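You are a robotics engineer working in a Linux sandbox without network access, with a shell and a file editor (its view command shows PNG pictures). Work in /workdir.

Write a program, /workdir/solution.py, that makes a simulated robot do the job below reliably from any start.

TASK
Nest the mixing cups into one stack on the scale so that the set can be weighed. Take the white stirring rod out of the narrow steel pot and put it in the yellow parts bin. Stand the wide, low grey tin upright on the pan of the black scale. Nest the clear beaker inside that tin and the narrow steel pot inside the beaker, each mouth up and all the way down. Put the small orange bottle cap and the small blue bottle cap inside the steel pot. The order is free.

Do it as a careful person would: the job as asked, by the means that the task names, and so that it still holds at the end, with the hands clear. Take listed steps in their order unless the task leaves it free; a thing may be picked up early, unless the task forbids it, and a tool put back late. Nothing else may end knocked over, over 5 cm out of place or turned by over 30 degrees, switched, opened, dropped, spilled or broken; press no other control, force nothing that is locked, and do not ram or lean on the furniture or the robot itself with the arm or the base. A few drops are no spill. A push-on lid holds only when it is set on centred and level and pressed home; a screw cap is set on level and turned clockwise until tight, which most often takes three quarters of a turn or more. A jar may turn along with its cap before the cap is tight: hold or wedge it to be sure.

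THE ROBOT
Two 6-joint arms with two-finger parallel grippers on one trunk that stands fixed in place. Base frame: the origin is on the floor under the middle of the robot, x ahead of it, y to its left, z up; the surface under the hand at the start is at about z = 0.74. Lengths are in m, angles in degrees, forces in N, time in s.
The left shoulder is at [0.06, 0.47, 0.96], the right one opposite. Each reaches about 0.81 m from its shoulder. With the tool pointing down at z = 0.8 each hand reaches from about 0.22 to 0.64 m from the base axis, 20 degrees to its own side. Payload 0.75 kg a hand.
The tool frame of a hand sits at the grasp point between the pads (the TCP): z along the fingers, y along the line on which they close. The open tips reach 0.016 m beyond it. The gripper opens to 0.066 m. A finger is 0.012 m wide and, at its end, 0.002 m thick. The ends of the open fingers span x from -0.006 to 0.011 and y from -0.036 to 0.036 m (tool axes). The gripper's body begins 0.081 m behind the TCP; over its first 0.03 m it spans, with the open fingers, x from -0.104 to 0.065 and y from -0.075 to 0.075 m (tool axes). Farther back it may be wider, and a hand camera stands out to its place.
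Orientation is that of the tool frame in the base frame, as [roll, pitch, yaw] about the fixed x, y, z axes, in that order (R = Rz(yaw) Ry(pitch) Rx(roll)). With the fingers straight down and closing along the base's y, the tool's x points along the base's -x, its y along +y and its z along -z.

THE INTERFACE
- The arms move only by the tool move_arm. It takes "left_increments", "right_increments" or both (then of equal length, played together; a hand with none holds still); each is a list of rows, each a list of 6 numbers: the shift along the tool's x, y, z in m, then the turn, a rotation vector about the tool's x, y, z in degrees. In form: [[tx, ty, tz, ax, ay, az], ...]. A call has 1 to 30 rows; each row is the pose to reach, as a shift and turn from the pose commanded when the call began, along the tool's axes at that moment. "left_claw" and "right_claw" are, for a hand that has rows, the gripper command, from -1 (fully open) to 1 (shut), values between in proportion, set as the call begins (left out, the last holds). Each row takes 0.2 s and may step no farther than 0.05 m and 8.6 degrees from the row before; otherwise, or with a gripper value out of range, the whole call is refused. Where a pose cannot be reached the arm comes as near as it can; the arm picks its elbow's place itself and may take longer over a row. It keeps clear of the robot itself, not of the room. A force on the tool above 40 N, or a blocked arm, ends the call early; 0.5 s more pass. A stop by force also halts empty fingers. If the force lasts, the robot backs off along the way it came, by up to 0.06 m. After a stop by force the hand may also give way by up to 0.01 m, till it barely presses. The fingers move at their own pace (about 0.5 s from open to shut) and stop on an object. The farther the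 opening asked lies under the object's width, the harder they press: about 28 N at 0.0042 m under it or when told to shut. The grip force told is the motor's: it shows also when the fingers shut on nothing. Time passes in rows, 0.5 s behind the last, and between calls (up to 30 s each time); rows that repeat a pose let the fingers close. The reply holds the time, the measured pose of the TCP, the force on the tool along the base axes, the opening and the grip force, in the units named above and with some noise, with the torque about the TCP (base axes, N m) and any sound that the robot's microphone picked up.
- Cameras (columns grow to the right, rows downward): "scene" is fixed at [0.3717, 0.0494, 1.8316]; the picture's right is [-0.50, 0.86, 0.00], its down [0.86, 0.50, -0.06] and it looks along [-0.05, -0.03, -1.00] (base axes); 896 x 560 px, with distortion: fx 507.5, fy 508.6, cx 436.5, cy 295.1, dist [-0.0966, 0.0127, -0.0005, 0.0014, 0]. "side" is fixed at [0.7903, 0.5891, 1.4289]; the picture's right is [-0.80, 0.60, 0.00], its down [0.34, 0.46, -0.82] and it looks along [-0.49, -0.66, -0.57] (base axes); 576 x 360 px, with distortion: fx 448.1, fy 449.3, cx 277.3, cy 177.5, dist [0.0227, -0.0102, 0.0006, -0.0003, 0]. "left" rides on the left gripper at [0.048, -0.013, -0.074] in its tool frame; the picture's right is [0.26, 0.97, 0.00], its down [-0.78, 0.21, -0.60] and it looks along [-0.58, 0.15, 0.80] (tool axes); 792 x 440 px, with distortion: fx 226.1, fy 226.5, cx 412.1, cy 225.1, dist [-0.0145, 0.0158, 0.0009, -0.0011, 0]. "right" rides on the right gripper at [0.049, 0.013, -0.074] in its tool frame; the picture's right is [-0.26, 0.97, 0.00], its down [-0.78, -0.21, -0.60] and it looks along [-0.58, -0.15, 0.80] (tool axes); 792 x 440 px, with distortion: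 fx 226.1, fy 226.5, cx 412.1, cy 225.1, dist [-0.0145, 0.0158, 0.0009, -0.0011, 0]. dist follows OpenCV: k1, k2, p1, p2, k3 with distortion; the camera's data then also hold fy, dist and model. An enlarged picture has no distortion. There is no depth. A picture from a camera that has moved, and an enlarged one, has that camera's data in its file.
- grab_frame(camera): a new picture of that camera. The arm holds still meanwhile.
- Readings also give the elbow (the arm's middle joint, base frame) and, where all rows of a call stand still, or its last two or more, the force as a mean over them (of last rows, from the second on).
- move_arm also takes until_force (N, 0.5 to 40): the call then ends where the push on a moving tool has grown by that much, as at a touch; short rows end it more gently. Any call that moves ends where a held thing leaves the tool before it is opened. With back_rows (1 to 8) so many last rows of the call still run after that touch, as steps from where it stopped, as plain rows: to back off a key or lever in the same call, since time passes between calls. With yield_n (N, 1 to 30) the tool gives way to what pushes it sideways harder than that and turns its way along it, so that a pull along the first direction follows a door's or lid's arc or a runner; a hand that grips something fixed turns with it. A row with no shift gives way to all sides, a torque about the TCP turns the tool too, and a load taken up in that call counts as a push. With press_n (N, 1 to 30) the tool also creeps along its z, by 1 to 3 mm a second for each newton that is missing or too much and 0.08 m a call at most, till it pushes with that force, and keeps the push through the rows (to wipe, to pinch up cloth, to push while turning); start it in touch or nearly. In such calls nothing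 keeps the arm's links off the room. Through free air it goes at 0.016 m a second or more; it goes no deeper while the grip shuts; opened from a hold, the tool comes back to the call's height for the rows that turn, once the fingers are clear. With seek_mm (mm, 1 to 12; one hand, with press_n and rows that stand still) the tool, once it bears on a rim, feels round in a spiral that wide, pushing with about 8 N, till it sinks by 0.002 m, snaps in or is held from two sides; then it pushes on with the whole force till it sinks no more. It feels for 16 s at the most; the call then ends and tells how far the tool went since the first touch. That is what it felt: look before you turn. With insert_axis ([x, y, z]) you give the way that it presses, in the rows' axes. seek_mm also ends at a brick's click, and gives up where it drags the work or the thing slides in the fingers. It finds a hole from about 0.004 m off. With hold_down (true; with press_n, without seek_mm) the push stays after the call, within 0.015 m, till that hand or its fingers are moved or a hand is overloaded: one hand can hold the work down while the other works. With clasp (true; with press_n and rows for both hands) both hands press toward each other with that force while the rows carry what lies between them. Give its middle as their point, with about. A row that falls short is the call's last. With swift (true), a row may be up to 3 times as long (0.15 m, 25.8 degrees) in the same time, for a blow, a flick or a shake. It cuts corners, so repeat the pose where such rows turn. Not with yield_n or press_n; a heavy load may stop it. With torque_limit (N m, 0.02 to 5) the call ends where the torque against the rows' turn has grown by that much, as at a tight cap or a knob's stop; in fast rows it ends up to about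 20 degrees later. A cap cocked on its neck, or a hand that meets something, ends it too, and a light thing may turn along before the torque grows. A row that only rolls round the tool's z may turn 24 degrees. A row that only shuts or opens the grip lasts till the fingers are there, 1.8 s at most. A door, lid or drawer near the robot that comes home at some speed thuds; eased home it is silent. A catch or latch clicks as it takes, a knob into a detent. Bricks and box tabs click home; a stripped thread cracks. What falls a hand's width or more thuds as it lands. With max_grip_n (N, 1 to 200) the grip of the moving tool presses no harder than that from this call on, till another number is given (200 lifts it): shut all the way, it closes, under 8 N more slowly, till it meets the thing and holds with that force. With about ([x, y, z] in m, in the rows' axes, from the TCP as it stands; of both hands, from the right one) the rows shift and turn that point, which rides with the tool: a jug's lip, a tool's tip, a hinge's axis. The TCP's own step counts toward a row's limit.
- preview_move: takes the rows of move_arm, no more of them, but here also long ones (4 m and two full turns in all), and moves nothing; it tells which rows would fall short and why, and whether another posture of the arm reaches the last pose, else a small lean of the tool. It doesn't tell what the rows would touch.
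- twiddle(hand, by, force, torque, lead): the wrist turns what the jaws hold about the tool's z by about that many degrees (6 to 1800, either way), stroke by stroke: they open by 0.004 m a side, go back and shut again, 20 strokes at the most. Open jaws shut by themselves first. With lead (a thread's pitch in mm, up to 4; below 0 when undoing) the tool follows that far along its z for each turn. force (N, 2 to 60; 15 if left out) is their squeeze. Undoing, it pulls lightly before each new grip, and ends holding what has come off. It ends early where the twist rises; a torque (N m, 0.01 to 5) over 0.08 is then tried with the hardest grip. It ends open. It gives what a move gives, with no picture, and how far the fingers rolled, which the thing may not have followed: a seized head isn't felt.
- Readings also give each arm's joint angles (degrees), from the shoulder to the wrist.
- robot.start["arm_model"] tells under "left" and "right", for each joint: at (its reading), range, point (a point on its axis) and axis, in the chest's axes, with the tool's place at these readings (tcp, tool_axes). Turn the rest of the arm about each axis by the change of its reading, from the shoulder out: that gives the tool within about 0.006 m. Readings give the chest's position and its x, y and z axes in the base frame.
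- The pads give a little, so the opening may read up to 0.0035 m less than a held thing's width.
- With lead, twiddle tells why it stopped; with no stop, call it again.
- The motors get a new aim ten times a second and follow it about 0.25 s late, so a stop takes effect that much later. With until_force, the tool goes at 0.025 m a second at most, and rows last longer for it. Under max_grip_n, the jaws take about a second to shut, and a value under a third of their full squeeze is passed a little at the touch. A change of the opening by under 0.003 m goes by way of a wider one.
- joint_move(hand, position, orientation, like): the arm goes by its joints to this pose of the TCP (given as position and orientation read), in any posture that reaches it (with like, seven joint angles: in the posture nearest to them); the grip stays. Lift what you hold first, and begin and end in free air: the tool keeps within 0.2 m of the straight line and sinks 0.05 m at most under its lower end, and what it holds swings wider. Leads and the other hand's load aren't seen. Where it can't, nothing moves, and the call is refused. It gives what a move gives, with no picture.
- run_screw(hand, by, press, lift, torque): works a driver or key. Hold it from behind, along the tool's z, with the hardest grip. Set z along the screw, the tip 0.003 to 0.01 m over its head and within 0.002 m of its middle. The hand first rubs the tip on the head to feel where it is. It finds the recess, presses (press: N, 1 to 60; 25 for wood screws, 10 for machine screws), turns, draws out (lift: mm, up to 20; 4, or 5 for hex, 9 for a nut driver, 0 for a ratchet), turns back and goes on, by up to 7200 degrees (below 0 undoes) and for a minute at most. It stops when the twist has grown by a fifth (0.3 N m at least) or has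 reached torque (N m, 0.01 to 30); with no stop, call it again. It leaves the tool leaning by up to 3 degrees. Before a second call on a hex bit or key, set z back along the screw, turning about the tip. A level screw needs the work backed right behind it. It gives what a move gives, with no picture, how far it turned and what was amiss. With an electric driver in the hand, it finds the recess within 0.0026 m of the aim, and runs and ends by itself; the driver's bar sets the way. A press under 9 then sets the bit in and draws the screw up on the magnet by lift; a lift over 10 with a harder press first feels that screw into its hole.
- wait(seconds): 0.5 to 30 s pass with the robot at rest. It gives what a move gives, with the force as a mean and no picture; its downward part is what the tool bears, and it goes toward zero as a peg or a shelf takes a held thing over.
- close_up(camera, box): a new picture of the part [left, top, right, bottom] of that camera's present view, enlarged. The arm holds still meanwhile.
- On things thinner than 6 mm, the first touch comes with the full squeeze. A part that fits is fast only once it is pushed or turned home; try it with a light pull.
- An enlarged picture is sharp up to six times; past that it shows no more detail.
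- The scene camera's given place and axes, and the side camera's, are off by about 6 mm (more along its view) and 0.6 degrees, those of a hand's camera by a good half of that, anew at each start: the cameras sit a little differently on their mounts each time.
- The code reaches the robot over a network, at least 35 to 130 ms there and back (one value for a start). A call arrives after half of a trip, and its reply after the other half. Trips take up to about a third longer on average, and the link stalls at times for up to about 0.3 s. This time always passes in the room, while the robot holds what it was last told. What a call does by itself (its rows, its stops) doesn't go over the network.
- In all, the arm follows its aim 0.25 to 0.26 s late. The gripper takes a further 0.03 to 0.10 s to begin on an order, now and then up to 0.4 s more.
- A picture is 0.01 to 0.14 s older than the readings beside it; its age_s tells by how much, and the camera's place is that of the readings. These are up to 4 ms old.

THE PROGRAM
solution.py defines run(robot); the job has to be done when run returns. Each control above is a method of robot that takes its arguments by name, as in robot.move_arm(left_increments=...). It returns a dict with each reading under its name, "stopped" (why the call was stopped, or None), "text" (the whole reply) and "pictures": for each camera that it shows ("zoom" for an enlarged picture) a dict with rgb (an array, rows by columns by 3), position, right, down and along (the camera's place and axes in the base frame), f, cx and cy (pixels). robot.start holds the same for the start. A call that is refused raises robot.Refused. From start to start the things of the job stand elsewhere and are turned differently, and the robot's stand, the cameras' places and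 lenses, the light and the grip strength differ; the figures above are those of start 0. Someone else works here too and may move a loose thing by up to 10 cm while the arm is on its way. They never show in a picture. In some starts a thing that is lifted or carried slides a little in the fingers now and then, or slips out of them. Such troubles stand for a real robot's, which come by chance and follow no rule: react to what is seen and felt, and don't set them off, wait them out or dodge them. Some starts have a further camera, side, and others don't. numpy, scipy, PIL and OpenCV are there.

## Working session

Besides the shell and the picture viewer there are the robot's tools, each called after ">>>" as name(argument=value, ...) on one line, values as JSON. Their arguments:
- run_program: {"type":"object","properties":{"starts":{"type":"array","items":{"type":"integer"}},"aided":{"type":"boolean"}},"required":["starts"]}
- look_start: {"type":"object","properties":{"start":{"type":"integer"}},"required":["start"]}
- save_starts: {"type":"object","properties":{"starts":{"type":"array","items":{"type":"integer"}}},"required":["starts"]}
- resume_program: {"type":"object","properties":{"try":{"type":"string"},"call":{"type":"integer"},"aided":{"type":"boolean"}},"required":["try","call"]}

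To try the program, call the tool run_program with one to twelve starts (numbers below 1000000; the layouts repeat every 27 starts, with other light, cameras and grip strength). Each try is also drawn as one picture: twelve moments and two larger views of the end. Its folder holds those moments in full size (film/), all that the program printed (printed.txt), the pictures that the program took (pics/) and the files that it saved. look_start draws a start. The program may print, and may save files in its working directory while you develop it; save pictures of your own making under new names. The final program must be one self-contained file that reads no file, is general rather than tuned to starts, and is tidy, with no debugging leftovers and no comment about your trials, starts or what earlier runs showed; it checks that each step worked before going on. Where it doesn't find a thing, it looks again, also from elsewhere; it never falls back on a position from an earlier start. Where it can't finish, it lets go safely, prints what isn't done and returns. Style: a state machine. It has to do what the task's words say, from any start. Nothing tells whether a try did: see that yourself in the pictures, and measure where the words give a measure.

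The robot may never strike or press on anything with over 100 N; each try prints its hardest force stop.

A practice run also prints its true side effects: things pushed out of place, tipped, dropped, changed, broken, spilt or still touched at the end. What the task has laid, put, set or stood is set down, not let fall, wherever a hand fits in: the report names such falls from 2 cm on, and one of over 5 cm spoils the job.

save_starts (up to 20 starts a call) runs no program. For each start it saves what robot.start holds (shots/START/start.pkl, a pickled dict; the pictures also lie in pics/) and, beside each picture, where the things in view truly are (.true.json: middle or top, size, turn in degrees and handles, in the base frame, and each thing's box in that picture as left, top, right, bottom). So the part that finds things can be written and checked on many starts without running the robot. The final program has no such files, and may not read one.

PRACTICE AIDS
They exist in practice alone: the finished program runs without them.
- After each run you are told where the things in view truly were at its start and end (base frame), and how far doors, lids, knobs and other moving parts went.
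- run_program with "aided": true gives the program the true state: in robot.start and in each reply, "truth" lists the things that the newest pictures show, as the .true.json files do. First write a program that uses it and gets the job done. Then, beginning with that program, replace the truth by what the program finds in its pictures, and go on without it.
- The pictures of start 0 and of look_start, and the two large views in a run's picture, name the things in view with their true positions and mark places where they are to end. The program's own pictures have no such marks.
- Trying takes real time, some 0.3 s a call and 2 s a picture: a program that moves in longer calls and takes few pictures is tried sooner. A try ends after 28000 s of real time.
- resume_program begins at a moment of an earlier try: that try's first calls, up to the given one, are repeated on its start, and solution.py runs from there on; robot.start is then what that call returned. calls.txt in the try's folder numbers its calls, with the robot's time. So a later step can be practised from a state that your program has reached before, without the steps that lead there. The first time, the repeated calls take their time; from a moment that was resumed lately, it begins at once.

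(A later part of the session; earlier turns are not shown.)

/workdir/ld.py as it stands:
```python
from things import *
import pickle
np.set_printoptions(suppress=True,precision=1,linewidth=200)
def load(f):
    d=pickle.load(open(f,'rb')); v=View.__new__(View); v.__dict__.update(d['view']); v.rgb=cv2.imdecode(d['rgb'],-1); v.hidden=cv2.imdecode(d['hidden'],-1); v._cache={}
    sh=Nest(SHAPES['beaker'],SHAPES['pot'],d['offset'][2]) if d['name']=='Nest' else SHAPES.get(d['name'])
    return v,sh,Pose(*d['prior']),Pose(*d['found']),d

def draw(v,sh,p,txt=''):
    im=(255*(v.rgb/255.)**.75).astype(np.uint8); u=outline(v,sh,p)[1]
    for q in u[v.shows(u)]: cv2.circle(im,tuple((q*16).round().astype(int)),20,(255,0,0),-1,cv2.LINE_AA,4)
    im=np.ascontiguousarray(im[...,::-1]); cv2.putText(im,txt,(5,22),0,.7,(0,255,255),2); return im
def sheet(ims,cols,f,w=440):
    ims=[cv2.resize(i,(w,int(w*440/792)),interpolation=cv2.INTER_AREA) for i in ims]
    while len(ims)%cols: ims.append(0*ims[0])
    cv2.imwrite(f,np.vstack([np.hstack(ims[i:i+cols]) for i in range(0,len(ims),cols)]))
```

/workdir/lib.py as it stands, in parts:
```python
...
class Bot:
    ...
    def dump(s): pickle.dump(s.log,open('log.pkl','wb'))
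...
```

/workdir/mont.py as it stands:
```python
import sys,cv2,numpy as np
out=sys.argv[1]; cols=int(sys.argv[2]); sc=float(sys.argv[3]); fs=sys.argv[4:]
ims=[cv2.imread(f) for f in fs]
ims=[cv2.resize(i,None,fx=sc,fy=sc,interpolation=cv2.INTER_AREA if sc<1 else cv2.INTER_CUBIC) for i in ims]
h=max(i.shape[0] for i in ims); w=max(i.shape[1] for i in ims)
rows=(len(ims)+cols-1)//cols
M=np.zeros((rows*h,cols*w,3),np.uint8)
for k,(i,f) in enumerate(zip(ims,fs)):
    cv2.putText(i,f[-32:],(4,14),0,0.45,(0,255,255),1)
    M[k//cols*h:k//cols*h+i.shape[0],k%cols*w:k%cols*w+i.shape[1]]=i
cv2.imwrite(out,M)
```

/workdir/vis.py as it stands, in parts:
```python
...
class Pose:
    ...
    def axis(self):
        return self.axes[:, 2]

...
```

```bash
cd /workdir && ls runs | tail -12; for s in 111 120; do echo "=== $s"; sed -n '/^PRESS/,/^APPROACH/p' runs/031_start$s/log.txt | grep -v '^   L' | cut -c1-900; done
```

```text
029_start61
029_start63
030_start81
030_start90
031_start108
031_start109
031_start111
031_start113
031_start116
031_start120
031_start123
031_start127
=== 111
PRESS #205 t=260 real 597 w 0.0107 tip [ 277.8  376.5 1079. ] bias [  9.7 -11.9   1.1] skew [-2.1  2.3  0.9]
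   gauge 20.5 off [-0.9  1.  -0.4] sup 0.80  TRUE rise 20.2 tilts 1 0
   gauge 20.0 off [0.3 0.  1.5] sup 0.89  TRUE rise 20.2 tilts 1 0
   bear #264 170 s from [ 1.4 -2.4 19.1] z/lead/F 19.1/1/6{[0. 0.] t0 rd[0. 0.]} 14.6/2/6 11.9/4/9 9.4/6/11 7.8/10/14{[-1. -1.] t0 rd[ 2.3 -1.4]} 6.5/13/15 4.9/17/17 4.2/21/20 2.0/21/18{[-1. -1.] t0 rd[ 2.7 -2.3]} 1.6/26/20 -0.7/26/19 -3.0/28/22 -4.8/26/19{[-3.  -1.1] t0 rd[ 1.3 -2.1]} -6.7/28/21 -8.1/27/20 -9.8/28/22 -11.3/26/20{[-4.1 -0.2] t0 rd[ 0.4 -1.3]} -12.7/28/23 -14.1/26/19 -15.7/29/24 -16.7/26/20{[-4.1 -1.2] t0 rd[ 1.3 -2.1]} -17.2/29/23 -17.5/27/23 -17.6/26/20 -17.8/28/23{[-4.1 -0.2] t0 rd[ 2.1 -1.8]} -17.8/27/21 -17.9/28/22 side [ 1.9 -1.3] F [1.1, -3.9, 22.0] w 0.0412  TRUE rise -6.8 tilts 0 0
   gauge -6.5 off [-3.9  0.3 -1.1] sup 0.78  TRUE rise -6.8 tilts 0 0
SEAT #268 t=453 real 1097 w 0.0203 tip [404.9  29.6 898.1] bias [ 12.1 -11.4   0.3] skew [-2.8 -0.3  1. ]
   gauge -6.5 off [ 0.6 -0.2  1. ] sup 0.86  TRUE rise -6.8 tilts 0 0
   mv [ 2.9 -0.1  0. ] [ 0.8 -2.1  1.6] [ 1.3 -0.   0.8] [ 1.6  1.3 -0.2] q [-0.2 57.7 -0.1]
   sink #276 1.5 lag -1.4 side [-0.7  1. ] F [1.8, -2.1, 3.3] w 0.0203 
   shut #277 w 0.0026 Fg 17.2 tip [27.3 22.8 -2.6]
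   bear #298 66 s from [27.3 22.8 -2.6] z/lead/F -2.6/-3/2{[0. 0.] t1 rd[0. 0.]} -2.6/2/12 -3.0/7/15 -4.0/10/16 -4.0/14/16{[ 2. -2.] t0 rd[ 2.3 -2.6]} -4.9/15/17 -5.0/17/18 -5.0/17/17 -5.1/19/19{[ 1. -1.] t0 rd[ 2.2 -2. ]} -5.0/17/17 side [ 1.5 -1.6] F [5.7, -6.4, 17.1] w 0.0026  TRUE rise -6.8 tilts 1 0
   gauge -6.5 off [ 0.2 -1.2  0. ] sup 0.79  TRUE rise -5.8 tilts 0 0
   gauge -4.5 off [-0.3 -1.1 -1.2] sup 0.87  TRUE rise -5.8 tilts 0 0
   sink #308 1.5 lag -0.4 side [ 0.3 -0.3] F [4.0, -5.4, 4.9] w 0.0194 
   shut #309 w 0.0061 Fg 4.5 tip [27.4 21.8 -3.6]
   gauge 1.5 off [ 1.7  3.3 -5.4] sup 0.71  TRUE rise -5.8 tilts 0 0
   mv [0.5 2.3 1.3] [ 1.2 -1.7 -0.1] [0.1 0.1 0.9] q [-0.1 58.4 -0.1]
   gauge -4.5 off [-0.4  0.4  5.3] sup 0.87  TRUE rise -5.8 tilts 0 0
   sink #320 1.5 lag -2.9 side [-0.6  0.3] F [-1.8, 2.1, 4.3] w 0.0203 
   shut #321 w 0.0067 Fg 5.7 tip [25.  21.3 -5.2]
   gauge 2.5 off [ 1.5  0.7 -6.3] sup 0.72  TRUE rise -5.8 tilts 0 0
  XX Setback the pot is not all the way down
RECOVER #325 t=586 real 1374 w 0.0197 tip [399.9  30.1 900.4] bias [  8.6 -14.1   7.3] skew [-3.  -2.2  0.9]
SURVEY #329 t=597 real 1382
  AT scale [577. -28. 758.] bin [590. 270. 865.] tin [560. -24. 818.] beaker [386.  -0. 835.] pot [388.   1. 838.] blue cap [388.   1. 778.] orange cap [388.   1. 778.] rod [590. 270. 746.] missing []
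PLAN #335 t=597 real 1396
  ==> ('push', 'right', -1) host None tilt 12 cost 0.7 [386.  -0. 835.]
PRESS #336 t=597 real 1396 w 0.0142 tip [ 278.6 -395.7 1080.4] bias [ 7.9 -5.   1.4] skew [-2.9 -0.7  1.4]
   gauge -6.5 off [ 1.7 -6.  -1.9] sup 0.71  TRUE rise -5.8 tilts 0 0
   mv [-1.3 -0.1 -2.5] [1.  2.1 4.8] [-0.7 -1.4 -4.6] [0.6 1.  2.6] q [ 0.1 61.1  0.1]
   gauge -6.5 off [-0.   0.1  0.6] sup 0.82  TRUE rise -5.8 tilts 0 0
   mv [ 0.2 -1.2 -1.3] [-1.  -0.7 -3. ] [-0.1  1.5  1.8] [-0.6 -0.8 -1. ] q [ 0.1 57.2 -0.1]
   bear #374 58 s from [ 0.5  0.8 -9.5] z/lead/F -9.5/-1/-5{[0. 0.] t0 rd[0. 0.]} -10.8/3/-3 -11.5/7/-0 -12.3/11/1 -14.8/14/3{[ 1. -1.] t1 rd[2.  1.9]} -14.7/19/6 -14.9/24/9 -15.0/28/12 -15.2/33/14{[1. 0.] t1 rd[2.8 3.9]} -15.3/38/18 -15.3/43/19 -15.5/47/20 -15.6/49/20{[2. 0.] t0 rd[3.3 4.5]} -15.6/52/22 -16.0/52/21 -15.8/53/21 side [2.  1.5] F [4.2, 7.7, 21.2] w 0.0444  TRUE rise -5.8 tilts 0 0
   gauge -5.5 off [-3.3 -6.9  0.2] sup 0.69  TRUE rise -5.8 tilts 0 0
SEAT #378 t=686 real 1527 w 0.0203 tip [401.  -29.7 894.8] bias [9.5 7.5 2.5] skew [-3.2 -1.   1.5]
   gauge -6.0 off [ 0.1 -0.9  0.6] sup 0.79  TRUE rise -5.8 tilts 0 0
   sink #384 1.5 lag -1.9 side [0.6 0.2] F [0.5, 2.9, 6.2] w 0.0203 
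   shut #385 w 0.0029 Fg 3.5 tip [ 25.  -21.2  -4.8]
   bear #421 120 s from [ 25.  -21.2  -4.8] z/lead/F -4.8/-5/0{[0. 0.] t0 rd[0. 0.]} -5.6/-1/8 -6.1/4/9 -6.6/8/15 -7.3/12/16{[2. 3.] t0 rd[2.5 2.9]} -7.9/14/15 -8.4/18/17 -9.2/18/17 -9.7/18/18{[2. 3.] t0 rd[1.8 2.9]} -10.3/17/18 -10.7/16/16 -11.2/19/18 -11.6/19/17{[1. 1.] t1 rd[1.  0.9]} -12.0/20/19 -11.9/19/16 -12.0/22/20 -12.0/20/18{[2. 2.] t1 rd[2.  1.7]} side [2.  1.7] F [-1.9, -3.1, 17.6] w 0.0029  TRUE rise -11.8 tilts 1 0
   gauge -11.0 off [-2.5 -0.8 -0.8] sup 0.74  TRUE rise -10.8 tilts 0 0
SURVEY #427 t=835 real 1792
  AT scale [577. -28. 758.] bin [590. 270. 865.] tin [560. -24. 818.] beaker [381.  -9. 835.] pot [382.  -9. 824.] blue cap [382.  -9. 764.] orange cap [382.  -9. 764.] rod [590. 270. 746.] missing []
PLAN #433 t=835 real 1806
  ==> ('beaker', 'right', 0, 1) host tin tilt 36 cost 6.9 [560.2 -24.5 857. ]
APPROACH #434 t=835 real 1808 w 0.0200 tip [ 276.2 -393.3 1077.8] bias [ 7.8 -4.2  1.5] skew [-3.1 -0.9  1.4]
=== 120
PRESS #234 t=309 real 664 w 0.0106 tip [ 272.3  396.6 1073.2] bias [ 3.9  8.  -2.1] skew [ 0.2  1.2 -0.1]
   gauge 20.0 off [-0.8 -0.1 -0.7] sup 0.80  TRUE rise 19.2 tilts 1 0
   gauge 18.0 off [-0.4 -0.5  2.3] sup 0.90  TRUE rise 19.2 tilts 1 0
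   bear #289 148 s from [ 1.  -1.4 16.7] z/lead/F 16.7/1/6{[0. 0.] t0 rd[0. 0.]} 12.2/1/5 10.0/4/9 7.6/7/11 5.7/10/13{[0. 0.] t0 rd[ 1.4 -2.2]} 4.6/14/16 4.3/18/19 -1.0/18/17 -1.5/22/22{[ 1. -2.] t0 rd[ 2.7 -4.9]} -4.2/20/18 -4.7/25/23 -6.4/21/18 -6.7/26/22{[-0.1 -0.1] t0 rd[ 2.2 -2.6]} -8.5/24/19 -10.5/26/20 -11.9/27/21 -13.5/27/21{[-0.2  0.9] t0 rd[ 1.5 -2. ]} -15.2/27/22 -16.7/25/20 -17.1/28/23 -17.3/27/23{[-1.2  0.9] t0 rd[ 1.3 -2.4]} -17.4/25/20 -17.6/27/22 -17.6/27/22 -17.6/27/23{[-1.2  0.9] t0 rd[ 1.4 -2.3]} side [ 1.4 -2.3] F [1.6, -3.6, 23.3] w 0.0407  TRUE rise -5.8 tilts 0 0
   gauge -5.5 off [-0.2  1.8 -1.6] sup 0.79  TRUE rise -5.8 tilts 0 0
SEAT #293 t=481 real 1107 w 0.0198 tip [368.4  30.9 898.2] bias [ 2.8  5.  -1.1] skew [-2.3  1.2  0.4]
   gauge -5.5 off [-1.8 -0.9  0.7] sup 0.88  TRUE rise -5.8 tilts 0 0
   sink #299 1.5 lag -0.9 side [-0.5  0.4] F [-1.6, 2.4, 4.5] w 0.0198 
   shut #300 w 0.0027 Fg 10.1 tip [27.3 19.1 -1.3]
   bear #319 51 s from [27.3 19.1 -1.3] z/lead/F -1.3/-1/6{[0. 0.] t0 rd[0. 0.]} -1.0/4/10 -1.2/9/14 -1.3/14/18 -1.4/14/16{[ 1. -1.] t0 rd[ 1.4 -1.9]} -1.4/16/14 -1.6/21/22 -1.4/19/19 -1.4/18/18{[ 0. -1.] t0 rd[ 0.4 -1.7]} -1.6/19/16 side [ 0.1 -1.6] F [4.3, -4.4, 16.3] w 0.0027  TRUE rise -3.8 tilts 1 0
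   gauge 3.0 off [-1.8  2.3 -6.8] sup 0.76  TRUE rise -3.8 tilts 0 0
   gauge 4.5 off [-1.2  0.9 -2.1] sup 0.81  TRUE rise -3.8 tilts 0 0
   sink #328 1.5 lag -1.9 side [-1.4  1.6] F [5.0, -5.9, 4.8] w 0.0194 
   shut #329 w 0.0065 Fg 12.1 tip [26.1 18.1 -2.5]
   gauge 5.0 off [1.2 0.3 0.5] sup 0.72  TRUE rise -3.8 tilts 0 0
   gauge 3.0 off [-1.2  0.5  1. ] sup 0.83  TRUE rise -3.8 tilts 0 0
   mv [ 2.  -1.   0.7] [-0.6  2.6 -3.4] [-0.7  1.2 -2.6] [ 0.1 -1.7  2.4] q [ 0.  55.4  0.3]
   sink #341 1.5 lag -0.1 side [-0.7  0.7] F [-9.0, 12.9, 1.0] w 0.0201 
   shut #342 w 0.0065 Fg 4.1 tip [27.8 18.  -0.4]
   gauge 5.5 off [ 2.8 -0.  -1.6] sup 0.71  TRUE rise -3.8 tilts 0 0
  XX Setback the pot is not all the way down
RECOVER #346 t=599 real 1337 w 0.0201 tip [367.3  33.2 897.3] bias [4.6 2.5 6.3] skew [-1.2 -0.3  0.2]
SURVEY #350 t=611 real 1347
  AT scale [539. -67. 758.] bin [526. 204. 865.] tin [528. -65. 818.] beaker [351.   5. 835.] pot [352.   6. 840.] blue cap [352.   6. 780.] orange cap [352.   6. 780.] rod [526. 204. 746.] missing []
PLAN #356 t=611 real 1361
  ==> ('push', 'right', -1) host None tilt 12 cost 0.7 [351.1   4.7 835. ]
PRESS #357 t=611 real 1361 w 0.0141 tip [ 275.  -392.  1079.2] bias [ 4.6 -2.2  0.4] skew [ 0.2  2.3 -0.1]
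   gauge -4.0 off [2.1 4.2 1.4] sup 0.76  TRUE rise -3.8 tilts 0 0
   gauge -5.0 off [-2.   1.3  0.7] sup 0.89  TRUE rise -3.8 tilts 0 0
   mv [ 0.5  0.4 -1.6] [-0.1 -1.3 -3.2] [1.2 1.  2.4] [ 0.2 -0.1 -0.5] q [-0.1 56.5 -0.1]
   bear #399 78 s from [ 1.3  1.7 -7.5] z/lead/F -7.5/-0/-3{[0. 0.] t0 rd[0. 0.]} -9.6/2/-3 -10.6/6/-2 -11.5/10/1 -12.3/15/1{[0. 0.] t0 rd[0.8 2.1]} -13.7/18/8 -13.9/23/8 -14.1/28/12 -14.2/33/14{[1. 1.] t0 rd[1.5 2.8]} -14.5/38/17 -14.6/42/20 -15.7/45/18 -15.9/50/24{[1. 1.] t0 rd[2.1 3.9]} -16.2/47/20 -16.8/50/21 -16.8/50/22 -16.9/50/20{[ 0. -2.] t0 rd[0.5 0.6]} -17.0/53/23 -17.2/51/21 side [ 0.2 -0.1] F [2.2, 1.6, 21.3] w 0.0414  TRUE rise -6.8 tilts 1 2
   gauge -6.5 off [ -5.9 -10.8  -0.8] sup 0.91  TRUE rise -6.8 tilts 0 0
SEAT #403 t=717 real 1527 w 0.0205 tip [372.9 -19.6 895.3] bias [ 9.5  3.5 -0.5] skew [ 0.3  2.4 -0.1]
   gauge -7.5 off [-0.6  0.6  0.1] sup 0.87  TRUE rise -6.8 tilts 0 0
   mv [2.4 0.3 0.7] [-1.1  1.4 -0.8] [-0.   0.5 -0.6] q [-0.1 55.6  0. ]
   sink #411 1.5 lag -0.0 side [ 0.7 -0.9] F [1.4, 3.6, 6.8] w 0.0205 
   shut #412 w 0.0030 Fg 4.0 tip [ 28.3 -20.1  -1.3]
   bear #448 115 s from [ 28.3 -20.1  -1.3] z/lead/F -1.3/-1/5{[0. 0.] t0 rd[0. 0.]} -1.5/3/8 -3.9/6/9 -5.1/10/14 -5.4/15/20{[2. 2.] t2 rd[4.4 3. ]} -6.1/12/14 -6.2/17/21 -6.7/14/17 -7.1/15/17{[1. 2.] t0 rd[2.1 2.8]} -7.5/16/16 -8.1/19/18 -8.4/19/18 -8.8/19/17{[1. 2.] t0 rd[1.8 2.1]} -9.2/20/18 -9.5/19/18 -9.5/19/18 -9.5/20/19{[1. 1.] t0 rd[1.9 2.3]} -9.5/18/17 side [1.9 2.4] F [-0.9, -1.7, 17.3] w 0.0030  TRUE rise -11.8 tilts 1 0
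   gauge -11.0 off [0.9 3.6 0.1] sup 0.87  TRUE rise -10.8 tilts 0 0
SURVEY #454 t=866 real 1793
  AT scale [539. -67. 758.] bin [526. 203. 865.] tin [528. -65. 818.] beaker [343.  -3. 835.] pot [343.  -2. 824.] blue cap [343.  -2. 764.] orange cap [343.  -2. 764.] rod [526. 203. 746.] missing []
PLAN #460 t=866 real 1808
  ==> ('beaker', 'right', 0, 1) host tin tilt 24 cost 1.9 [527.6 -64.6 857. ]
APPROACH #461 t=866 real 1809 w 0.0198 tip [ 273.5 -392.2 1075.7] bias [ 3.4 -4.  -0.2] skew [ 0.2  2.5 -0.1]
```

```bash
cd /workdir && for s in 111 120; do echo "=== $s"; sed -n '/^PRESS/,/^APPROACH/p' runs/031_start$s/log.txt | grep -E '^   L|gauge|shut|^[A-Z]' | cut -c1-160 | awk '/^   L/{l=$0;next}{if(l)print l; l=""; print}'; done; for s in 109 113 116 127; do echo "=== $s"; sed -n '/^SEAT/,/^SURVEY/p' runs/031_start$s/log.txt | grep -v '^   L' | cut -c1-600; done
```

```text
=== 111
PRESS #205 t=260 real 597 w 0.0107 tip [ 277.8  376.5 1079. ] bias [  9.7 -11.9   1.1] skew [-2.1  2.3  0.9]
   L086 #208 fit Nest off [-0.9  1.  -0.4] lean [ 1.5 -1.6] sup 0.80 seen 0.94
   gauge 20.5 off [-0.9  1.  -0.4] sup 0.80  TRUE rise 20.2 tilts 1 0
   L090 #210 fit Nest off [0.3 0.  1.5] lean [ 0.4 -0.1] sup 0.89 seen 0.93
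   gauge 20.0 off [0.3 0.  1.5] sup 0.89  TRUE rise 20.2 tilts 1 0
   L094 #268 fit Nest off [-3.8  0.5 -0.8] lean [ 1.2 -0.2] sup 0.78 seen 0.99
   gauge -6.5 off [-3.9  0.3 -1.1] sup 0.78  TRUE rise -6.8 tilts 0 0
SEAT #268 t=453 real 1097 w 0.0203 tip [404.9  29.6 898.1] bias [ 12.1 -11.4   0.3] skew [-2.8 -0.3  1. ]
   L098 #270 fit Nest off [ 0.6 -0.2  1. ] lean [ 1.1 -1.3] sup 0.86 seen 0.78
   gauge -6.5 off [ 0.6 -0.2  1. ] sup 0.86  TRUE rise -6.8 tilts 0 0
   shut #277 w 0.0026 Fg 17.2 tip [27.3 22.8 -2.6]
   L102 #302 fit Nest off [ 0.2 -1.2  0. ] lean [-0.1  1.8] sup 0.79 seen 0.95
   gauge -6.5 off [ 0.2 -1.2  0. ] sup 0.79  TRUE rise -5.8 tilts 0 0
   L106 #305 fit Nest off [-0.3 -1.1 -1.3] lean [ 0.3 -1.8] sup 0.87 seen 0.75
   gauge -4.5 off [-0.3 -1.1 -1.2] sup 0.87  TRUE rise -5.8 tilts 0 0
   shut #309 w 0.0061 Fg 4.5 tip [27.4 21.8 -3.6]
   L110 #313 fit Nest off [ 1.7  3.3 -5.5] lean [ 0.1 -0.1] sup 0.71 seen 1.00
   gauge 1.5 off [ 1.7  3.3 -5.4] sup 0.71  TRUE rise -5.8 tilts 0 0
   L114 #317 fit Nest off [-0.4  0.5  5.4] lean [-0.   0.1] sup 0.87 seen 0.76
   gauge -4.5 off [-0.4  0.4  5.3] sup 0.87  TRUE rise -5.8 tilts 0 0
   shut #321 w 0.0067 Fg 5.7 tip [25.  21.3 -5.2]
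   L118 #325 fit Nest off [ 1.5  0.7 -6.3] lean [ 0.  -0.1] sup 0.72 seen 0.99
   gauge 2.5 off [ 1.5  0.7 -6.3] sup 0.72  TRUE rise -5.8 tilts 0 0
RECOVER #325 t=586 real 1374 w 0.0197 tip [399.9  30.1 900.4] bias [  8.6 -14.1   7.3] skew [-3.  -2.2  0.9]
SURVEY #329 t=597 real 1382
   L124 #334 fit_upright orange cap off [ 7.7  2.7 -3.4] lean [ 0. -0.] sup 0.20 seen 1.00
PLAN #335 t=597 real 1396
PRESS #336 t=597 real 1396 w 0.0142 tip [ 278.6 -395.7 1080.4] bias [ 7.9 -5.   1.4] skew [-2.9 -0.7  1.4]
   L128 #339 fit Nest off [ 1.7 -6.  -1.9] lean [-0.1  0.3] sup 0.71 seen 1.00
   gauge -6.5 off [ 1.7 -6.  -1.9] sup 0.71  TRUE rise -5.8 tilts 0 0
   L132 #344 fit Nest off [-0.   0.1  0.7] lean [-0.1  0.2] sup 0.82 seen 0.93
   gauge -6.5 off [-0.   0.1  0.6] sup 0.82  TRUE rise -5.8 tilts 0 0
   L136 #378 fit Nest off [-3.3 -6.9  0.2] lean [ 0.2 -0.1] sup 0.69 seen 0.93
   gauge -5.5 off [-3.3 -6.9  0.2] sup 0.69  TRUE rise -5.8 tilts 0 0
SEAT #378 t=686 real 1527 w 0.0203 tip [401.  -29.7 894.8] bias [9.5 7.5 2.5] skew [-3.2 -1.   1.5]
   L140 #381 fit Nest off [ 0.1 -0.9  0.6] lean [ 0.4 -0.6] sup 0.79 seen 0.75
   gauge -6.0 off [ 0.1 -0.9  0.6] sup 0.79  TRUE rise -5.8 tilts 0 0
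   shut #385 w 0.0029 Fg 3.5 tip [ 25.  -21.2  -4.8]
   L144 #425 fit Nest off [-2.5 -0.8 -0.8] lean [-0.1  0.1] sup 0.74 seen 0.94
   gauge -11.0 off [-2.5 -0.8 -0.8] sup 0.74  TRUE rise -10.8 tilts 0 0
SURVEY #427 t=835 real 1792
   L150 #432 fit_upright orange cap off [ 7.4 -0.2  2.2] lean [ 0. -0.] sup 0.20 seen 1.00
PLAN #433 t=835 real 1806
APPROACH #434 t=835 real 1808 w 0.0200 tip [ 276.2 -393.3 1077.8] bias [ 7.8 -4.2  1.5] skew [-3.1 -0.9  1.4]
=== 120
PRESS #234 t=309 real 664 w 0.0106 tip [ 272.3  396.6 1073.2] bias [ 3.9  8.  -2.1] skew [ 0.2  1.2 -0.1]
   L092 #237 fit Nest off [-0.8 -0.1 -0.7] lean [0.8 1.4] sup 0.80 seen 0.95
   gauge 20.0 off [-0.8 -0.1 -0.7] sup 0.80  TRUE rise 19.2 tilts 1 0
   L096 #240 fit Nest off [-0.4 -0.5  2.3] lean [-0.2 -0.1] sup 0.90 seen 0.94
   gauge 18.0 off [-0.4 -0.5  2.3] sup 0.90  TRUE rise 19.2 tilts 1 0
   L100 #293 fit Nest off [-0.2  1.8 -1.6] lean [1.6 0.2] sup 0.79 seen 0.92
   gauge -5.5 off [-0.2  1.8 -1.6] sup 0.79  TRUE rise -5.8 tilts 0 0
SEAT #293 t=481 real 1107 w 0.0198 tip [368.4  30.9 898.2] bias [ 2.8  5.  -1.1] skew [-2.3  1.2  0.4]
   L104 #296 fit Nest off [-1.8 -0.9  0.7] lean [-0.3 -1.8] sup 0.88 seen 0.76
   gauge -5.5 off [-1.8 -0.9  0.7] sup 0.88  TRUE rise -5.8 tilts 0 0
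   shut #300 w 0.0027 Fg 10.1 tip [27.3 19.1 -1.3]
   L108 #323 fit Nest off [-1.8  2.3 -6.8] lean [ 0.1 -0.3] sup 0.76 seen 1.00
   gauge 3.0 off [-1.8  2.3 -6.8] sup 0.76  TRUE rise -3.8 tilts 0 0
   L112 #325 fit Nest off [-1.2  0.9 -2.1] lean [-0.   0.1] sup 0.81 seen 0.82
   gauge 4.5 off [-1.2  0.9 -2.1] sup 0.81  TRUE rise -3.8 tilts 0 0
   shut #329 w 0.0065 Fg 12.1 tip [26.1 18.1 -2.5]
   L116 #333 fit Nest off [1.2 0.3 0.5] lean [0.  0.1] sup 0.72 seen 0.90
   gauge 5.0 off [1.2 0.3 0.5] sup 0.72  TRUE rise -3.8 tilts 0 0
   L120 #335 fit Nest off [-1.2  0.5  1. ] lean [-0.1 -0.1] sup 0.83 seen 0.81
   gauge 3.0 off [-1.2  0.5  1. ] sup 0.83  TRUE rise -3.8 tilts 0 0
   shut #342 w 0.0065 Fg 4.1 tip [27.8 18.  -0.4]
   L124 #346 fit Nest off [ 2.8 -0.  -1.6] lean [0.1 0.1] sup 0.71 seen 0.90
   gauge 5.5 off [ 2.8 -0.  -1.6] sup 0.71  TRUE rise -3.8 tilts 0 0
RECOVER #346 t=599 real 1337 w 0.0201 tip [367.3  33.2 897.3] bias [4.6 2.5 6.3] skew [-1.2 -0.3  0.2]
SURVEY #350 t=611 real 1347
   L130 #355 fit_upright orange cap off [ -8.2   3.1 -13.7] lean [0. 0.] sup 0.21 seen 1.00
PLAN #356 t=611 real 1361
PRESS #357 t=611 real 1361 w 0.0141 tip [ 275.  -392.  1079.2] bias [ 4.6 -2.2  0.4] skew [ 0.2  2.3 -0.1]
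   L134 #360 fit Nest off [2.1 4.2 1.4] lean [ 0.2 -0.5] sup 0.76 seen 0.98
   gauge -4.0 off [2.1 4.2 1.4] sup 0.76  TRUE rise -3.8 tilts 0 0
   L138 #363 fit Nest off [-2.   1.3  0.7] lean [-0.9  0.2] sup 0.89 seen 0.91
   gauge -5.0 off [-2.   1.3  0.7] sup 0.89  TRUE rise -3.8 tilts 0 0
   L142 #403 fit Nest off [ -5.9 -10.8  -0.8] lean [0.8 0.2] sup 0.91 seen 0.95
   gauge -6.5 off [ -5.9 -10.8  -0.8] sup 0.91  TRUE rise -6.8 tilts 0 0
SEAT #403 t=717 real 1527 w 0.0205 tip [372.9 -19.6 895.3] bias [ 9.5  3.5 -0.5] skew [ 0.3  2.4 -0.1]
   L146 #406 fit Nest off [-0.6  0.6 -0. ] lean [ 0.4 -0.1] sup 0.87 seen 0.74
   gauge -7.5 off [-0.6  0.6  0.1] sup 0.87  TRUE rise -6.8 tilts 0 0
   shut #412 w 0.0030 Fg 4.0 tip [ 28.3 -20.1  -1.3]
   L150 #452 fit Nest off [ 0.9  3.6 -0. ] lean [-0.2 -0.2] sup 0.87 seen 0.88
   gauge -11.0 off [0.9 3.6 0.1] sup 0.87  TRUE rise -10.8 tilts 0 0
SURVEY #454 t=866 real 1793
   L156 #459 fit_upright orange cap off [-8.8  0.9 -7.4] lean [ 0. -0.] sup 0.19 seen 1.00
PLAN #460 t=866 real 1808
APPROACH #461 t=866 real 1809 w 0.0198 tip [ 273.5 -392.2 1075.7] bias [ 3.4 -4.  -0.2] skew [ 0.2  2.5 -0.1]
=== 109
SEAT #254 t=412 real 977 w 0.0200 tip [298.8 -17.2 896.5] bias [3.6 8.5 0.4] skew [-1.   0.6  0.2]
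   gauge -4.5 off [-0.4 -0.8  0.4] sup 0.82  TRUE rise -5.8 tilts 0 0
   mv [1.5 0.1 0.6] [-1.9 -0.7  0.2] [-0.9  0.7 -2.7] [0.  0.5 0.1] q [ 0.  58.6 -0.1]
   sink #262 1.5 lag 0.4 side [0.9 1. ] F [0.1, -1.4, 5.1] w 0.0200 
   shut #263 w 0.0031 Fg 3.7 tip [-29.1 -13.6  -0.3]
   bear #294 103 s from [-29.1 -13.6  -0.3] z/lead/F -0.3/-0/6{[0. 0.] t0 rd[0. 0.]} -0.4/5/8 -3.3/7/10 -3.9/11/16 -4.5/14/16{[ 2. -3.] t0 rd[ 2.2 -3.8]} -5.0/17/16 -5.4/19/16 -5.8/22/19 -6.5/21/17{[ 2. -3.] t1 rd[ 1.5 -3.1]} -6.7/22/18 -7.0/22/17 -7.3/23/18 -7.3/23/19{[ 2. -2.] t1 rd[ 1.8 -2.3]} -7.4/22/17 -7.4/23/17 side [ 2.1 -2. ] F [-0.2, -0.6, 16.9] w 0.0032  TRUE rise -8.8 tilts 0 0
   gauge -8.5 off [10.1  0.1 -0.2] sup 0.72  TRUE rise -8.8 tilts 0 0
SURVEY #300 t=547 real 1304
=== 113
SEAT #287 t=503 real 1284 w 0.0198 tip [247.6  16.4 895.6] bias [-5.  10.7  3.9] skew [ 1.9  0.9 -0.8]
   gauge -5.5 off [1.3 0.9 0. ] sup 0.86  TRUE rise -6.8 tilts 0 0
   sink #293 1.5 lag -1.4 side [-0.6  1.5] F [1.8, -4.6, 4.6] w 0.0198 
   shut #294 w 0.0032 Fg 3.6 tip [-30.1 -12.1  -1.9]
   bear #323 93 s from [-30.1 -12.1  -1.9] z/lead/F -1.9/-2/4{[0. 0.] t0 rd[0. 0.]} -2.2/3/8 -4.9/5/10 -5.1/10/17 -5.4/11/16{[ 1. -2.] t0 rd[ 1.7 -3.8]} -6.2/14/17 -6.4/15/17 -7.0/17/18 -7.3/17/16{[ 1. -2.] t0 rd[ 1.7 -3.1]} -7.8/19/19 -8.0/17/16 -8.3/20/19 -8.3/18/19{[ 1. -1.] t0 rd[ 1.7 -2. ]} -8.3/17/18 side [ 1.9 -1.9] F [1.7, -3.6, 18.4] w 0.0032  TRUE rise -11.8 tilts 0 0
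   gauge -9.5 off [ 8.8 -1.1  0.9] sup 0.78  TRUE rise -10.8 tilts 0 0
SURVEY #329 t=624 real 1510
=== 116
SEAT #289 t=488 real 1231 w 0.0201 tip [396.7  19.9 895. ] bias [ -2.8 -17.4   0.5] skew [ 2.  -1.  -0.7]
   gauge -8.0 off [-0.6  1.   0.7] sup 0.86  TRUE rise -6.8 tilts 0 0
   sink #295 1.5 lag -0.3 side [ 0.1 -0.1] F [2.0, -4.3, 4.7] w 0.0201 
   shut #296 w 0.0030 Fg 2.8 tip [26.6 22.  -3. ]
   bear #322 76 s from [26.6 22.  -3. ] z/lead/F -3.0/-3/2{[0. 0.] t0 rd[0. 0.]} -3.1/2/7 -6.0/4/9 -6.9/8/13 -7.2/13/18{[ 1. -2.] t1 rd[ 3.6 -3.1]} -7.6/13/17 -8.0/15/16 -8.3/18/17 -8.6/19/17{[ 1. -2.] t1 rd[ 2.6 -2.8]} -8.8/19/18 -8.9/20/18 -8.9/20/18 -8.8/20/18{[-0. -1.] t1 rd[ 1.5 -1.7]} side [ 1.5 -1.7] F [2.4, -1.5, 18.0] w 0.0030  TRUE rise -9.8 tilts 1 1
   gauge -9.5 off [ 2.2 -0.6 -0.1] sup 0.76  TRUE rise -8.8 tilts 0 0
SURVEY #328 t=591 real 1445
=== 127
SEAT #259 t=395 real 998 w 0.0202 tip [293.  105.2 897.4] bias [-2.  -2.7  0.4] skew [ 1.8  1.  -0.8]
   gauge -4.5 off [-0.2 -0.2 -0.8] sup 0.88  TRUE rise -6.8 tilts 0 0
   mv [2.  1.2 0.3] [-2.4 -0.8 -0.8] [-0.8 -0.9 -1. ] [-0.5  0.1  1.2] q [ 0.2 43.4 -0.3]
   sink #267 1.5 lag -0.2 side [ 1.8 -0. ] F [0.6, -2.6, 6.0] w 0.0202 
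   shut #268 w 0.0026 Fg 5.3 tip [29.4 19.  -1.9]
   bear #297 86 s from [29.4 19.  -1.9] z/lead/F -1.9/-2/4{[0. 0.] t0 rd[0. 0.]} -2.0/3/11 -5.2/5/12 -5.4/10/20 -5.9/7/13{[ 1. -2.] t0 rd[ 1.5 -1.9]} -5.9/12/21 -6.3/10/14 -6.4/15/22 -6.8/12/17{[ 2. -2.] t0 rd[ 1.9 -2.9]} -7.5/13/19 -7.9/11/16 -8.1/13/20 -8.2/11/16{[ 2. -3.] t0 rd[ 1.5 -3. ]} -8.2/13/19 -8.3/12/17 side [ 1.3 -2.8] F [2.1, -1.2, 16.8] w 0.0029  TRUE rise -9.8 tilts 1 1
   gauge -9.5 off [ 3.4 -3.7  2. ] sup 0.80  TRUE rise -8.8 tilts 0 0
SURVEY #303 t=511 real 1324
```

```bash
cd /workdir && python mont.py v/a.png 2 1.0 runs/031_start120/L104.jpg runs/031_start120/L108.jpg runs/031_start120/L112.jpg runs/031_start120/L146.jpg && ls runs/031_start120/pics | sed -n '60,100p' | tr '\n' ' '
```

```text
071_right.png 079_scene.json 079_scene.png 080_zoom.json 080_zoom.png 081_zoom.json 081_zoom.png 082_zoom.json 082_zoom.png 083_zoom.json 083_zoom.png 084_zoom.json 084_zoom.png 085_zoom.json 085_zoom.png 091_zoom.json 091_zoom.png 096_zoom.json 096_zoom.png 111_scene.json 111_scene.png 112_zoom.json 112_zoom.png 113_zoom.json 113_zoom.png 114_zoom.json 114_zoom.png 115_zoom.json 115_zoom.png 116_zoom.json 116_zoom.png 117_zoom.json 117_zoom.png 122_zoom.json 122_zoom.png 127_zoom.json 127_zoom.png 133_zoom.json 133_zoom.png 144_left.json 144_left.png 
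```

View /workdir/v/a.png

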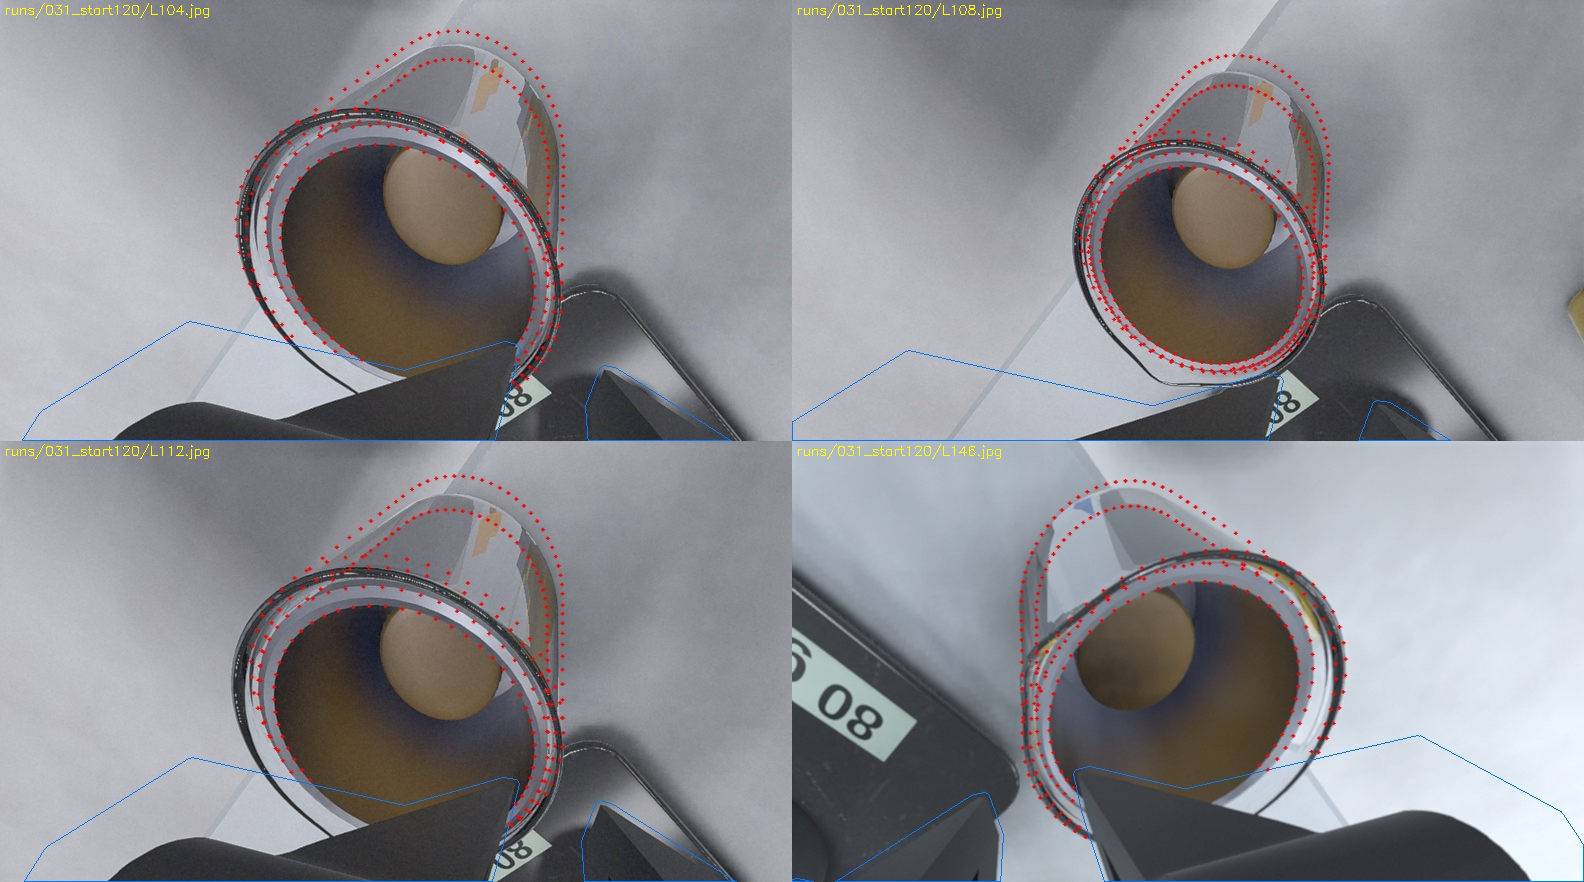

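```bash
cd /workdir && ls runs/031_start120 | grep -v '^L' ; sed -n '296,322p' runs/031_start120/calls.txt | cut -c1-260; cat t28.py
```

```text
calls.txt
film
film.png
log.txt
pics
printed.txt
solution.py
start.pkl
296 486.5 s close_up
297 491.1 s move_arm
298 492.1 s move_arm
299 493.4 s move_arm
300 495.9 s move_arm
301 496.0 s grab_frame
302 497.3 s move_arm
303 498.5 s move_arm
304 499.8 s move_arm
305 501.1 s move_arm
306 508.7 s wait
307 508.8 s grab_frame
308 510.1 s move_arm
309 517.8 s wait
310 519.0 s move_arm
311 520.3 s move_arm
312 527.9 s wait
313 529.2 s move_arm
314 536.8 s wait
315 537.0 s grab_frame
316 538.2 s move_arm
317 545.9 s wait
318 547.1 s move_arm
319 547.3 s grab_frame
320 548.6 s move_arm
321 550.4 s move_arm
322 551.9 s move_arm
from ld import *
import sys,time
R='runs/030_start90/'
for n,rise,true in ((107,.02,16),(117,.02,16),(120,.018,16),(123,.016,-5),(126,.016,-5),(129,-.005,-11),(137,.02,-11),(138,-.004,-11)):
    v,sh,prior,found,d=load(R+'L%03d.pkl'%n); shift,lean=[.02,.02,.008],4
    B=Bench(); B.at['beaker']=prior; B.at['pot']=prior; B.rise=rise; t=time.time()
    f=B.fit(v,'beaker',shift,lean); print(n,'true',true,'rise %.1f'%(B.rise*1000),(f.centre-prior.centre)*1000,np.degrees(f.axis[:2]),'%.2f'%f.support,'%.1fs'%(time.time()-t))
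```

```bash
cd /workdir && cat > t31.py <<'E'
# collect nest views with true rise
import re,glob,pickle
out=[]
for d in sorted(glob.glob('runs/031_start*')+glob.glob('runs/030_start90')):
    last=None; st=''; last_rise=20.
    for l in open(d+'/log.txt'):
        m=re.match(r'\s+L(\d+) #\d+ fit Nest',l)
        if m: last=int(m.group(1))
        if re.match('[A-Z]',l): st=l.split()[0]
        m=re.match(r'\s+gauge (\S+) off \[(.*)\] sup (\S+)\s+TRUE rise (\S+)',l)
        if m and last:
            out.append((d+'/L%03d.pkl'%last,st,float(m.group(1)),float(m.group(4)),float(m.group(3)),last_rise)); last_rise=float(m.group(1)); last=None
pickle.dump(out,open('nests.pkl','wb')); print(len(out))
for o in out: print(o)
E
python t31.py | tail -75
```

```text
68
('runs/030_start90/L107.pkl', 'PRESS', 20.0, 16.2, 0.41, 20.0)
('runs/030_start90/L117.pkl', 'PRESS', 18.0, 16.2, 0.72, 20.0)
('runs/030_start90/L120.pkl', 'PRESS', 17.0, 16.2, 0.83, 18.0)
('runs/030_start90/L123.pkl', 'SEAT', -9.0, -4.8, 0.72, 17.0)
('runs/030_start90/L126.pkl', 'SEAT', -5.0, -4.8, 0.78, -9.0)
('runs/030_start90/L129.pkl', 'SEAT', -6.0, -10.8, 0.78, -5.0)
('runs/030_start90/L137.pkl', 'APPROACH', -11.0, -10.8, 0.64, -6.0)
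('runs/030_start90/L138.pkl', 'APPROACH', -11.0, -10.8, 0.75, -11.0)
('runs/031_start109/L082.pkl', 'PRESS', 20.5, 20.2, 0.73, 20.0)
('runs/031_start109/L086.pkl', 'PRESS', 20.0, 20.2, 0.85, 20.5)
('runs/031_start109/L090.pkl', 'PRESS', -5.0, -5.8, 0.75, 20.0)
('runs/031_start109/L094.pkl', 'SEAT', -4.5, -5.8, 0.82, -5.0)
('runs/031_start109/L098.pkl', 'SEAT', -8.5, -8.8, 0.72, -4.5)
('runs/031_start109/L105.pkl', 'APPROACH', -11.0, -8.8, 0.64, -8.5)
('runs/031_start109/L106.pkl', 'APPROACH', -11.0, -8.8, 0.78, -11.0)
('runs/031_start111/L086.pkl', 'PRESS', 20.5, 20.2, 0.8, 20.0)
('runs/031_start111/L090.pkl', 'PRESS', 20.0, 20.2, 0.89, 20.5)
('runs/031_start111/L094.pkl', 'PRESS', -6.5, -6.8, 0.78, 20.0)
('runs/031_start111/L098.pkl', 'SEAT', -6.5, -6.8, 0.86, -6.5)
('runs/031_start111/L102.pkl', 'SEAT', -6.5, -5.8, 0.79, -6.5)
('runs/031_start111/L106.pkl', 'SEAT', -4.5, -5.8, 0.87, -6.5)
('runs/031_start111/L110.pkl', 'SEAT', 1.5, -5.8, 0.71, -4.5)
('runs/031_start111/L114.pkl', 'SEAT', -4.5, -5.8, 0.87, 1.5)
('runs/031_start111/L118.pkl', 'SEAT', 2.5, -5.8, 0.72, -4.5)
('runs/031_start111/L128.pkl', 'PRESS', -6.5, -5.8, 0.71, 2.5)
('runs/031_start111/L132.pkl', 'PRESS', -6.5, -5.8, 0.82, -6.5)
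('runs/031_start111/L136.pkl', 'PRESS', -5.5, -5.8, 0.69, -6.5)
('runs/031_start111/L140.pkl', 'SEAT', -6.0, -5.8, 0.79, -5.5)
('runs/031_start111/L144.pkl', 'SEAT', -11.0, -10.8, 0.74, -6.0)
('runs/031_start111/L151.pkl', 'APPROACH', -11.0, -10.8, 0.8, -11.0)
('runs/031_start111/L152.pkl', 'APPROACH', -11.0, -10.8, 0.77, -11.0)
('runs/031_start113/L087.pkl', 'PRESS', 20.5, 20.2, 0.83, 20.0)
('runs/031_start113/L091.pkl', 'PRESS', 20.5, 20.2, 0.89, 20.5)
('runs/031_start113/L095.pkl', 'PRESS', -6.5, -6.8, 0.79, 20.5)
('runs/031_start113/L099.pkl', 'SEAT', -5.5, -6.8, 0.86, -6.5)
('runs/031_start113/L103.pkl', 'SEAT', -9.5, -10.8, 0.78, -5.5)
('runs/031_start113/L112.pkl', 'APPROACH', -11.0, -10.8, 0.78, -9.5)
('runs/031_start113/L113.pkl', 'APPROACH', -11.0, -10.8, 0.86, -11.0)
('runs/031_start116/L091.pkl', 'PRESS', 19.0, 19.2, 0.78, 20.0)
('runs/031_start116/L095.pkl', 'PRESS', 18.5, 19.2, 0.89, 19.0)
('runs/031_start116/L099.pkl', 'PRESS', -6.0, -6.8, 0.75, 18.5)
('runs/031_start116/L103.pkl', 'SEAT', -8.0, -6.8, 0.86, -6.0)
('runs/031_start116/L107.pkl', 'SEAT', -9.5, -8.8, 0.76, -8.0)
('runs/031_start116/L113.pkl', 'APPROACH', -11.0, -8.8, 0.65, -9.5)
('runs/031_start116/L114.pkl', 'APPROACH', -11.0, -8.8, 0.79, -11.0)
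('runs/031_start120/L092.pkl', 'PRESS', 20.0, 19.2, 0.8, 20.0)
('runs/031_start120/L096.pkl', 'PRESS', 18.0, 19.2, 0.9, 20.0)
('runs/031_start120/L100.pkl', 'PRESS', -5.5, -5.8, 0.79, 18.0)
('runs/031_start120/L104.pkl', 'SEAT', -5.5, -5.8, 0.88, -5.5)
('runs/031_start120/L108.pkl', 'SEAT', 3.0, -3.8, 0.76, -5.5)
('runs/031_start120/L112.pkl', 'SEAT', 4.5, -3.8, 0.81, 3.0)
('runs/031_start120/L116.pkl', 'SEAT', 5.0, -3.8, 0.72, 4.5)
('runs/031_start120/L120.pkl', 'SEAT', 3.0, -3.8, 0.83, 5.0)
('runs/031_start120/L124.pkl', 'SEAT', 5.5, -3.8, 0.71, 3.0)
('runs/031_start120/L134.pkl', 'PRESS', -4.0, -3.8, 0.76, 5.5)
('runs/031_start120/L138.pkl', 'PRESS', -5.0, -3.8, 0.89, -4.0)
('runs/031_start120/L142.pkl', 'PRESS', -6.5, -6.8, 0.91, -5.0)
('runs/031_start120/L146.pkl', 'SEAT', -7.5, -6.8, 0.87, -6.5)
('runs/031_start120/L150.pkl', 'SEAT', -11.0, -10.8, 0.87, -7.5)
('runs/031_start120/L157.pkl', 'APPROACH', -11.0, -10.8, 0.73, -11.0)
('runs/031_start120/L158.pkl', 'APPROACH', -11.0, -10.8, 0.83, -11.0)
('runs/031_start127/L087.pkl', 'PRESS', 18.0, 16.2, 0.85, 20.0)
('runs/031_start127/L091.pkl', 'PRESS', 16.5, 16.2, 0.91, 18.0)
('runs/031_start127/L095.pkl', 'PRESS', -6.5, -6.8, 0.81, 16.5)
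('runs/031_start127/L099.pkl', 'SEAT', -4.5, -6.8, 0.88, -6.5)
('runs/031_start127/L103.pkl', 'SEAT', -9.5, -8.8, 0.8, -4.5)
('runs/031_start127/L111.pkl', 'APPROACH', -11.0, -8.8, 0.76, -9.5)
('runs/031_start127/L112.pkl', 'APPROACH', -11.0, -8.8, 0.89, -11.0)
```

```bash
cd /workdir && cat > t32.py <<'E'
from ld import *
N=pickle.load(open('nests.pkl','rb'))
ims=[]
for f,st,g,t,s,last in N:
    if any(k in f for k in('109/L086','109/L094','113/L091','113/L099','116/L099','116/L103','127/L095','127/L099','127/L112')):
        v,sh,prior,found,d=load(f)
        im=draw(v,sh,found,'%s %.1f/%.1f lean %s'%(f[-12:-4],g,t,np.degrees(found.axis[:2]))); ims.append(im)
sheet(ims,3,'v/a.png',660)
E
python t32.py
```

```text
(no output)
```

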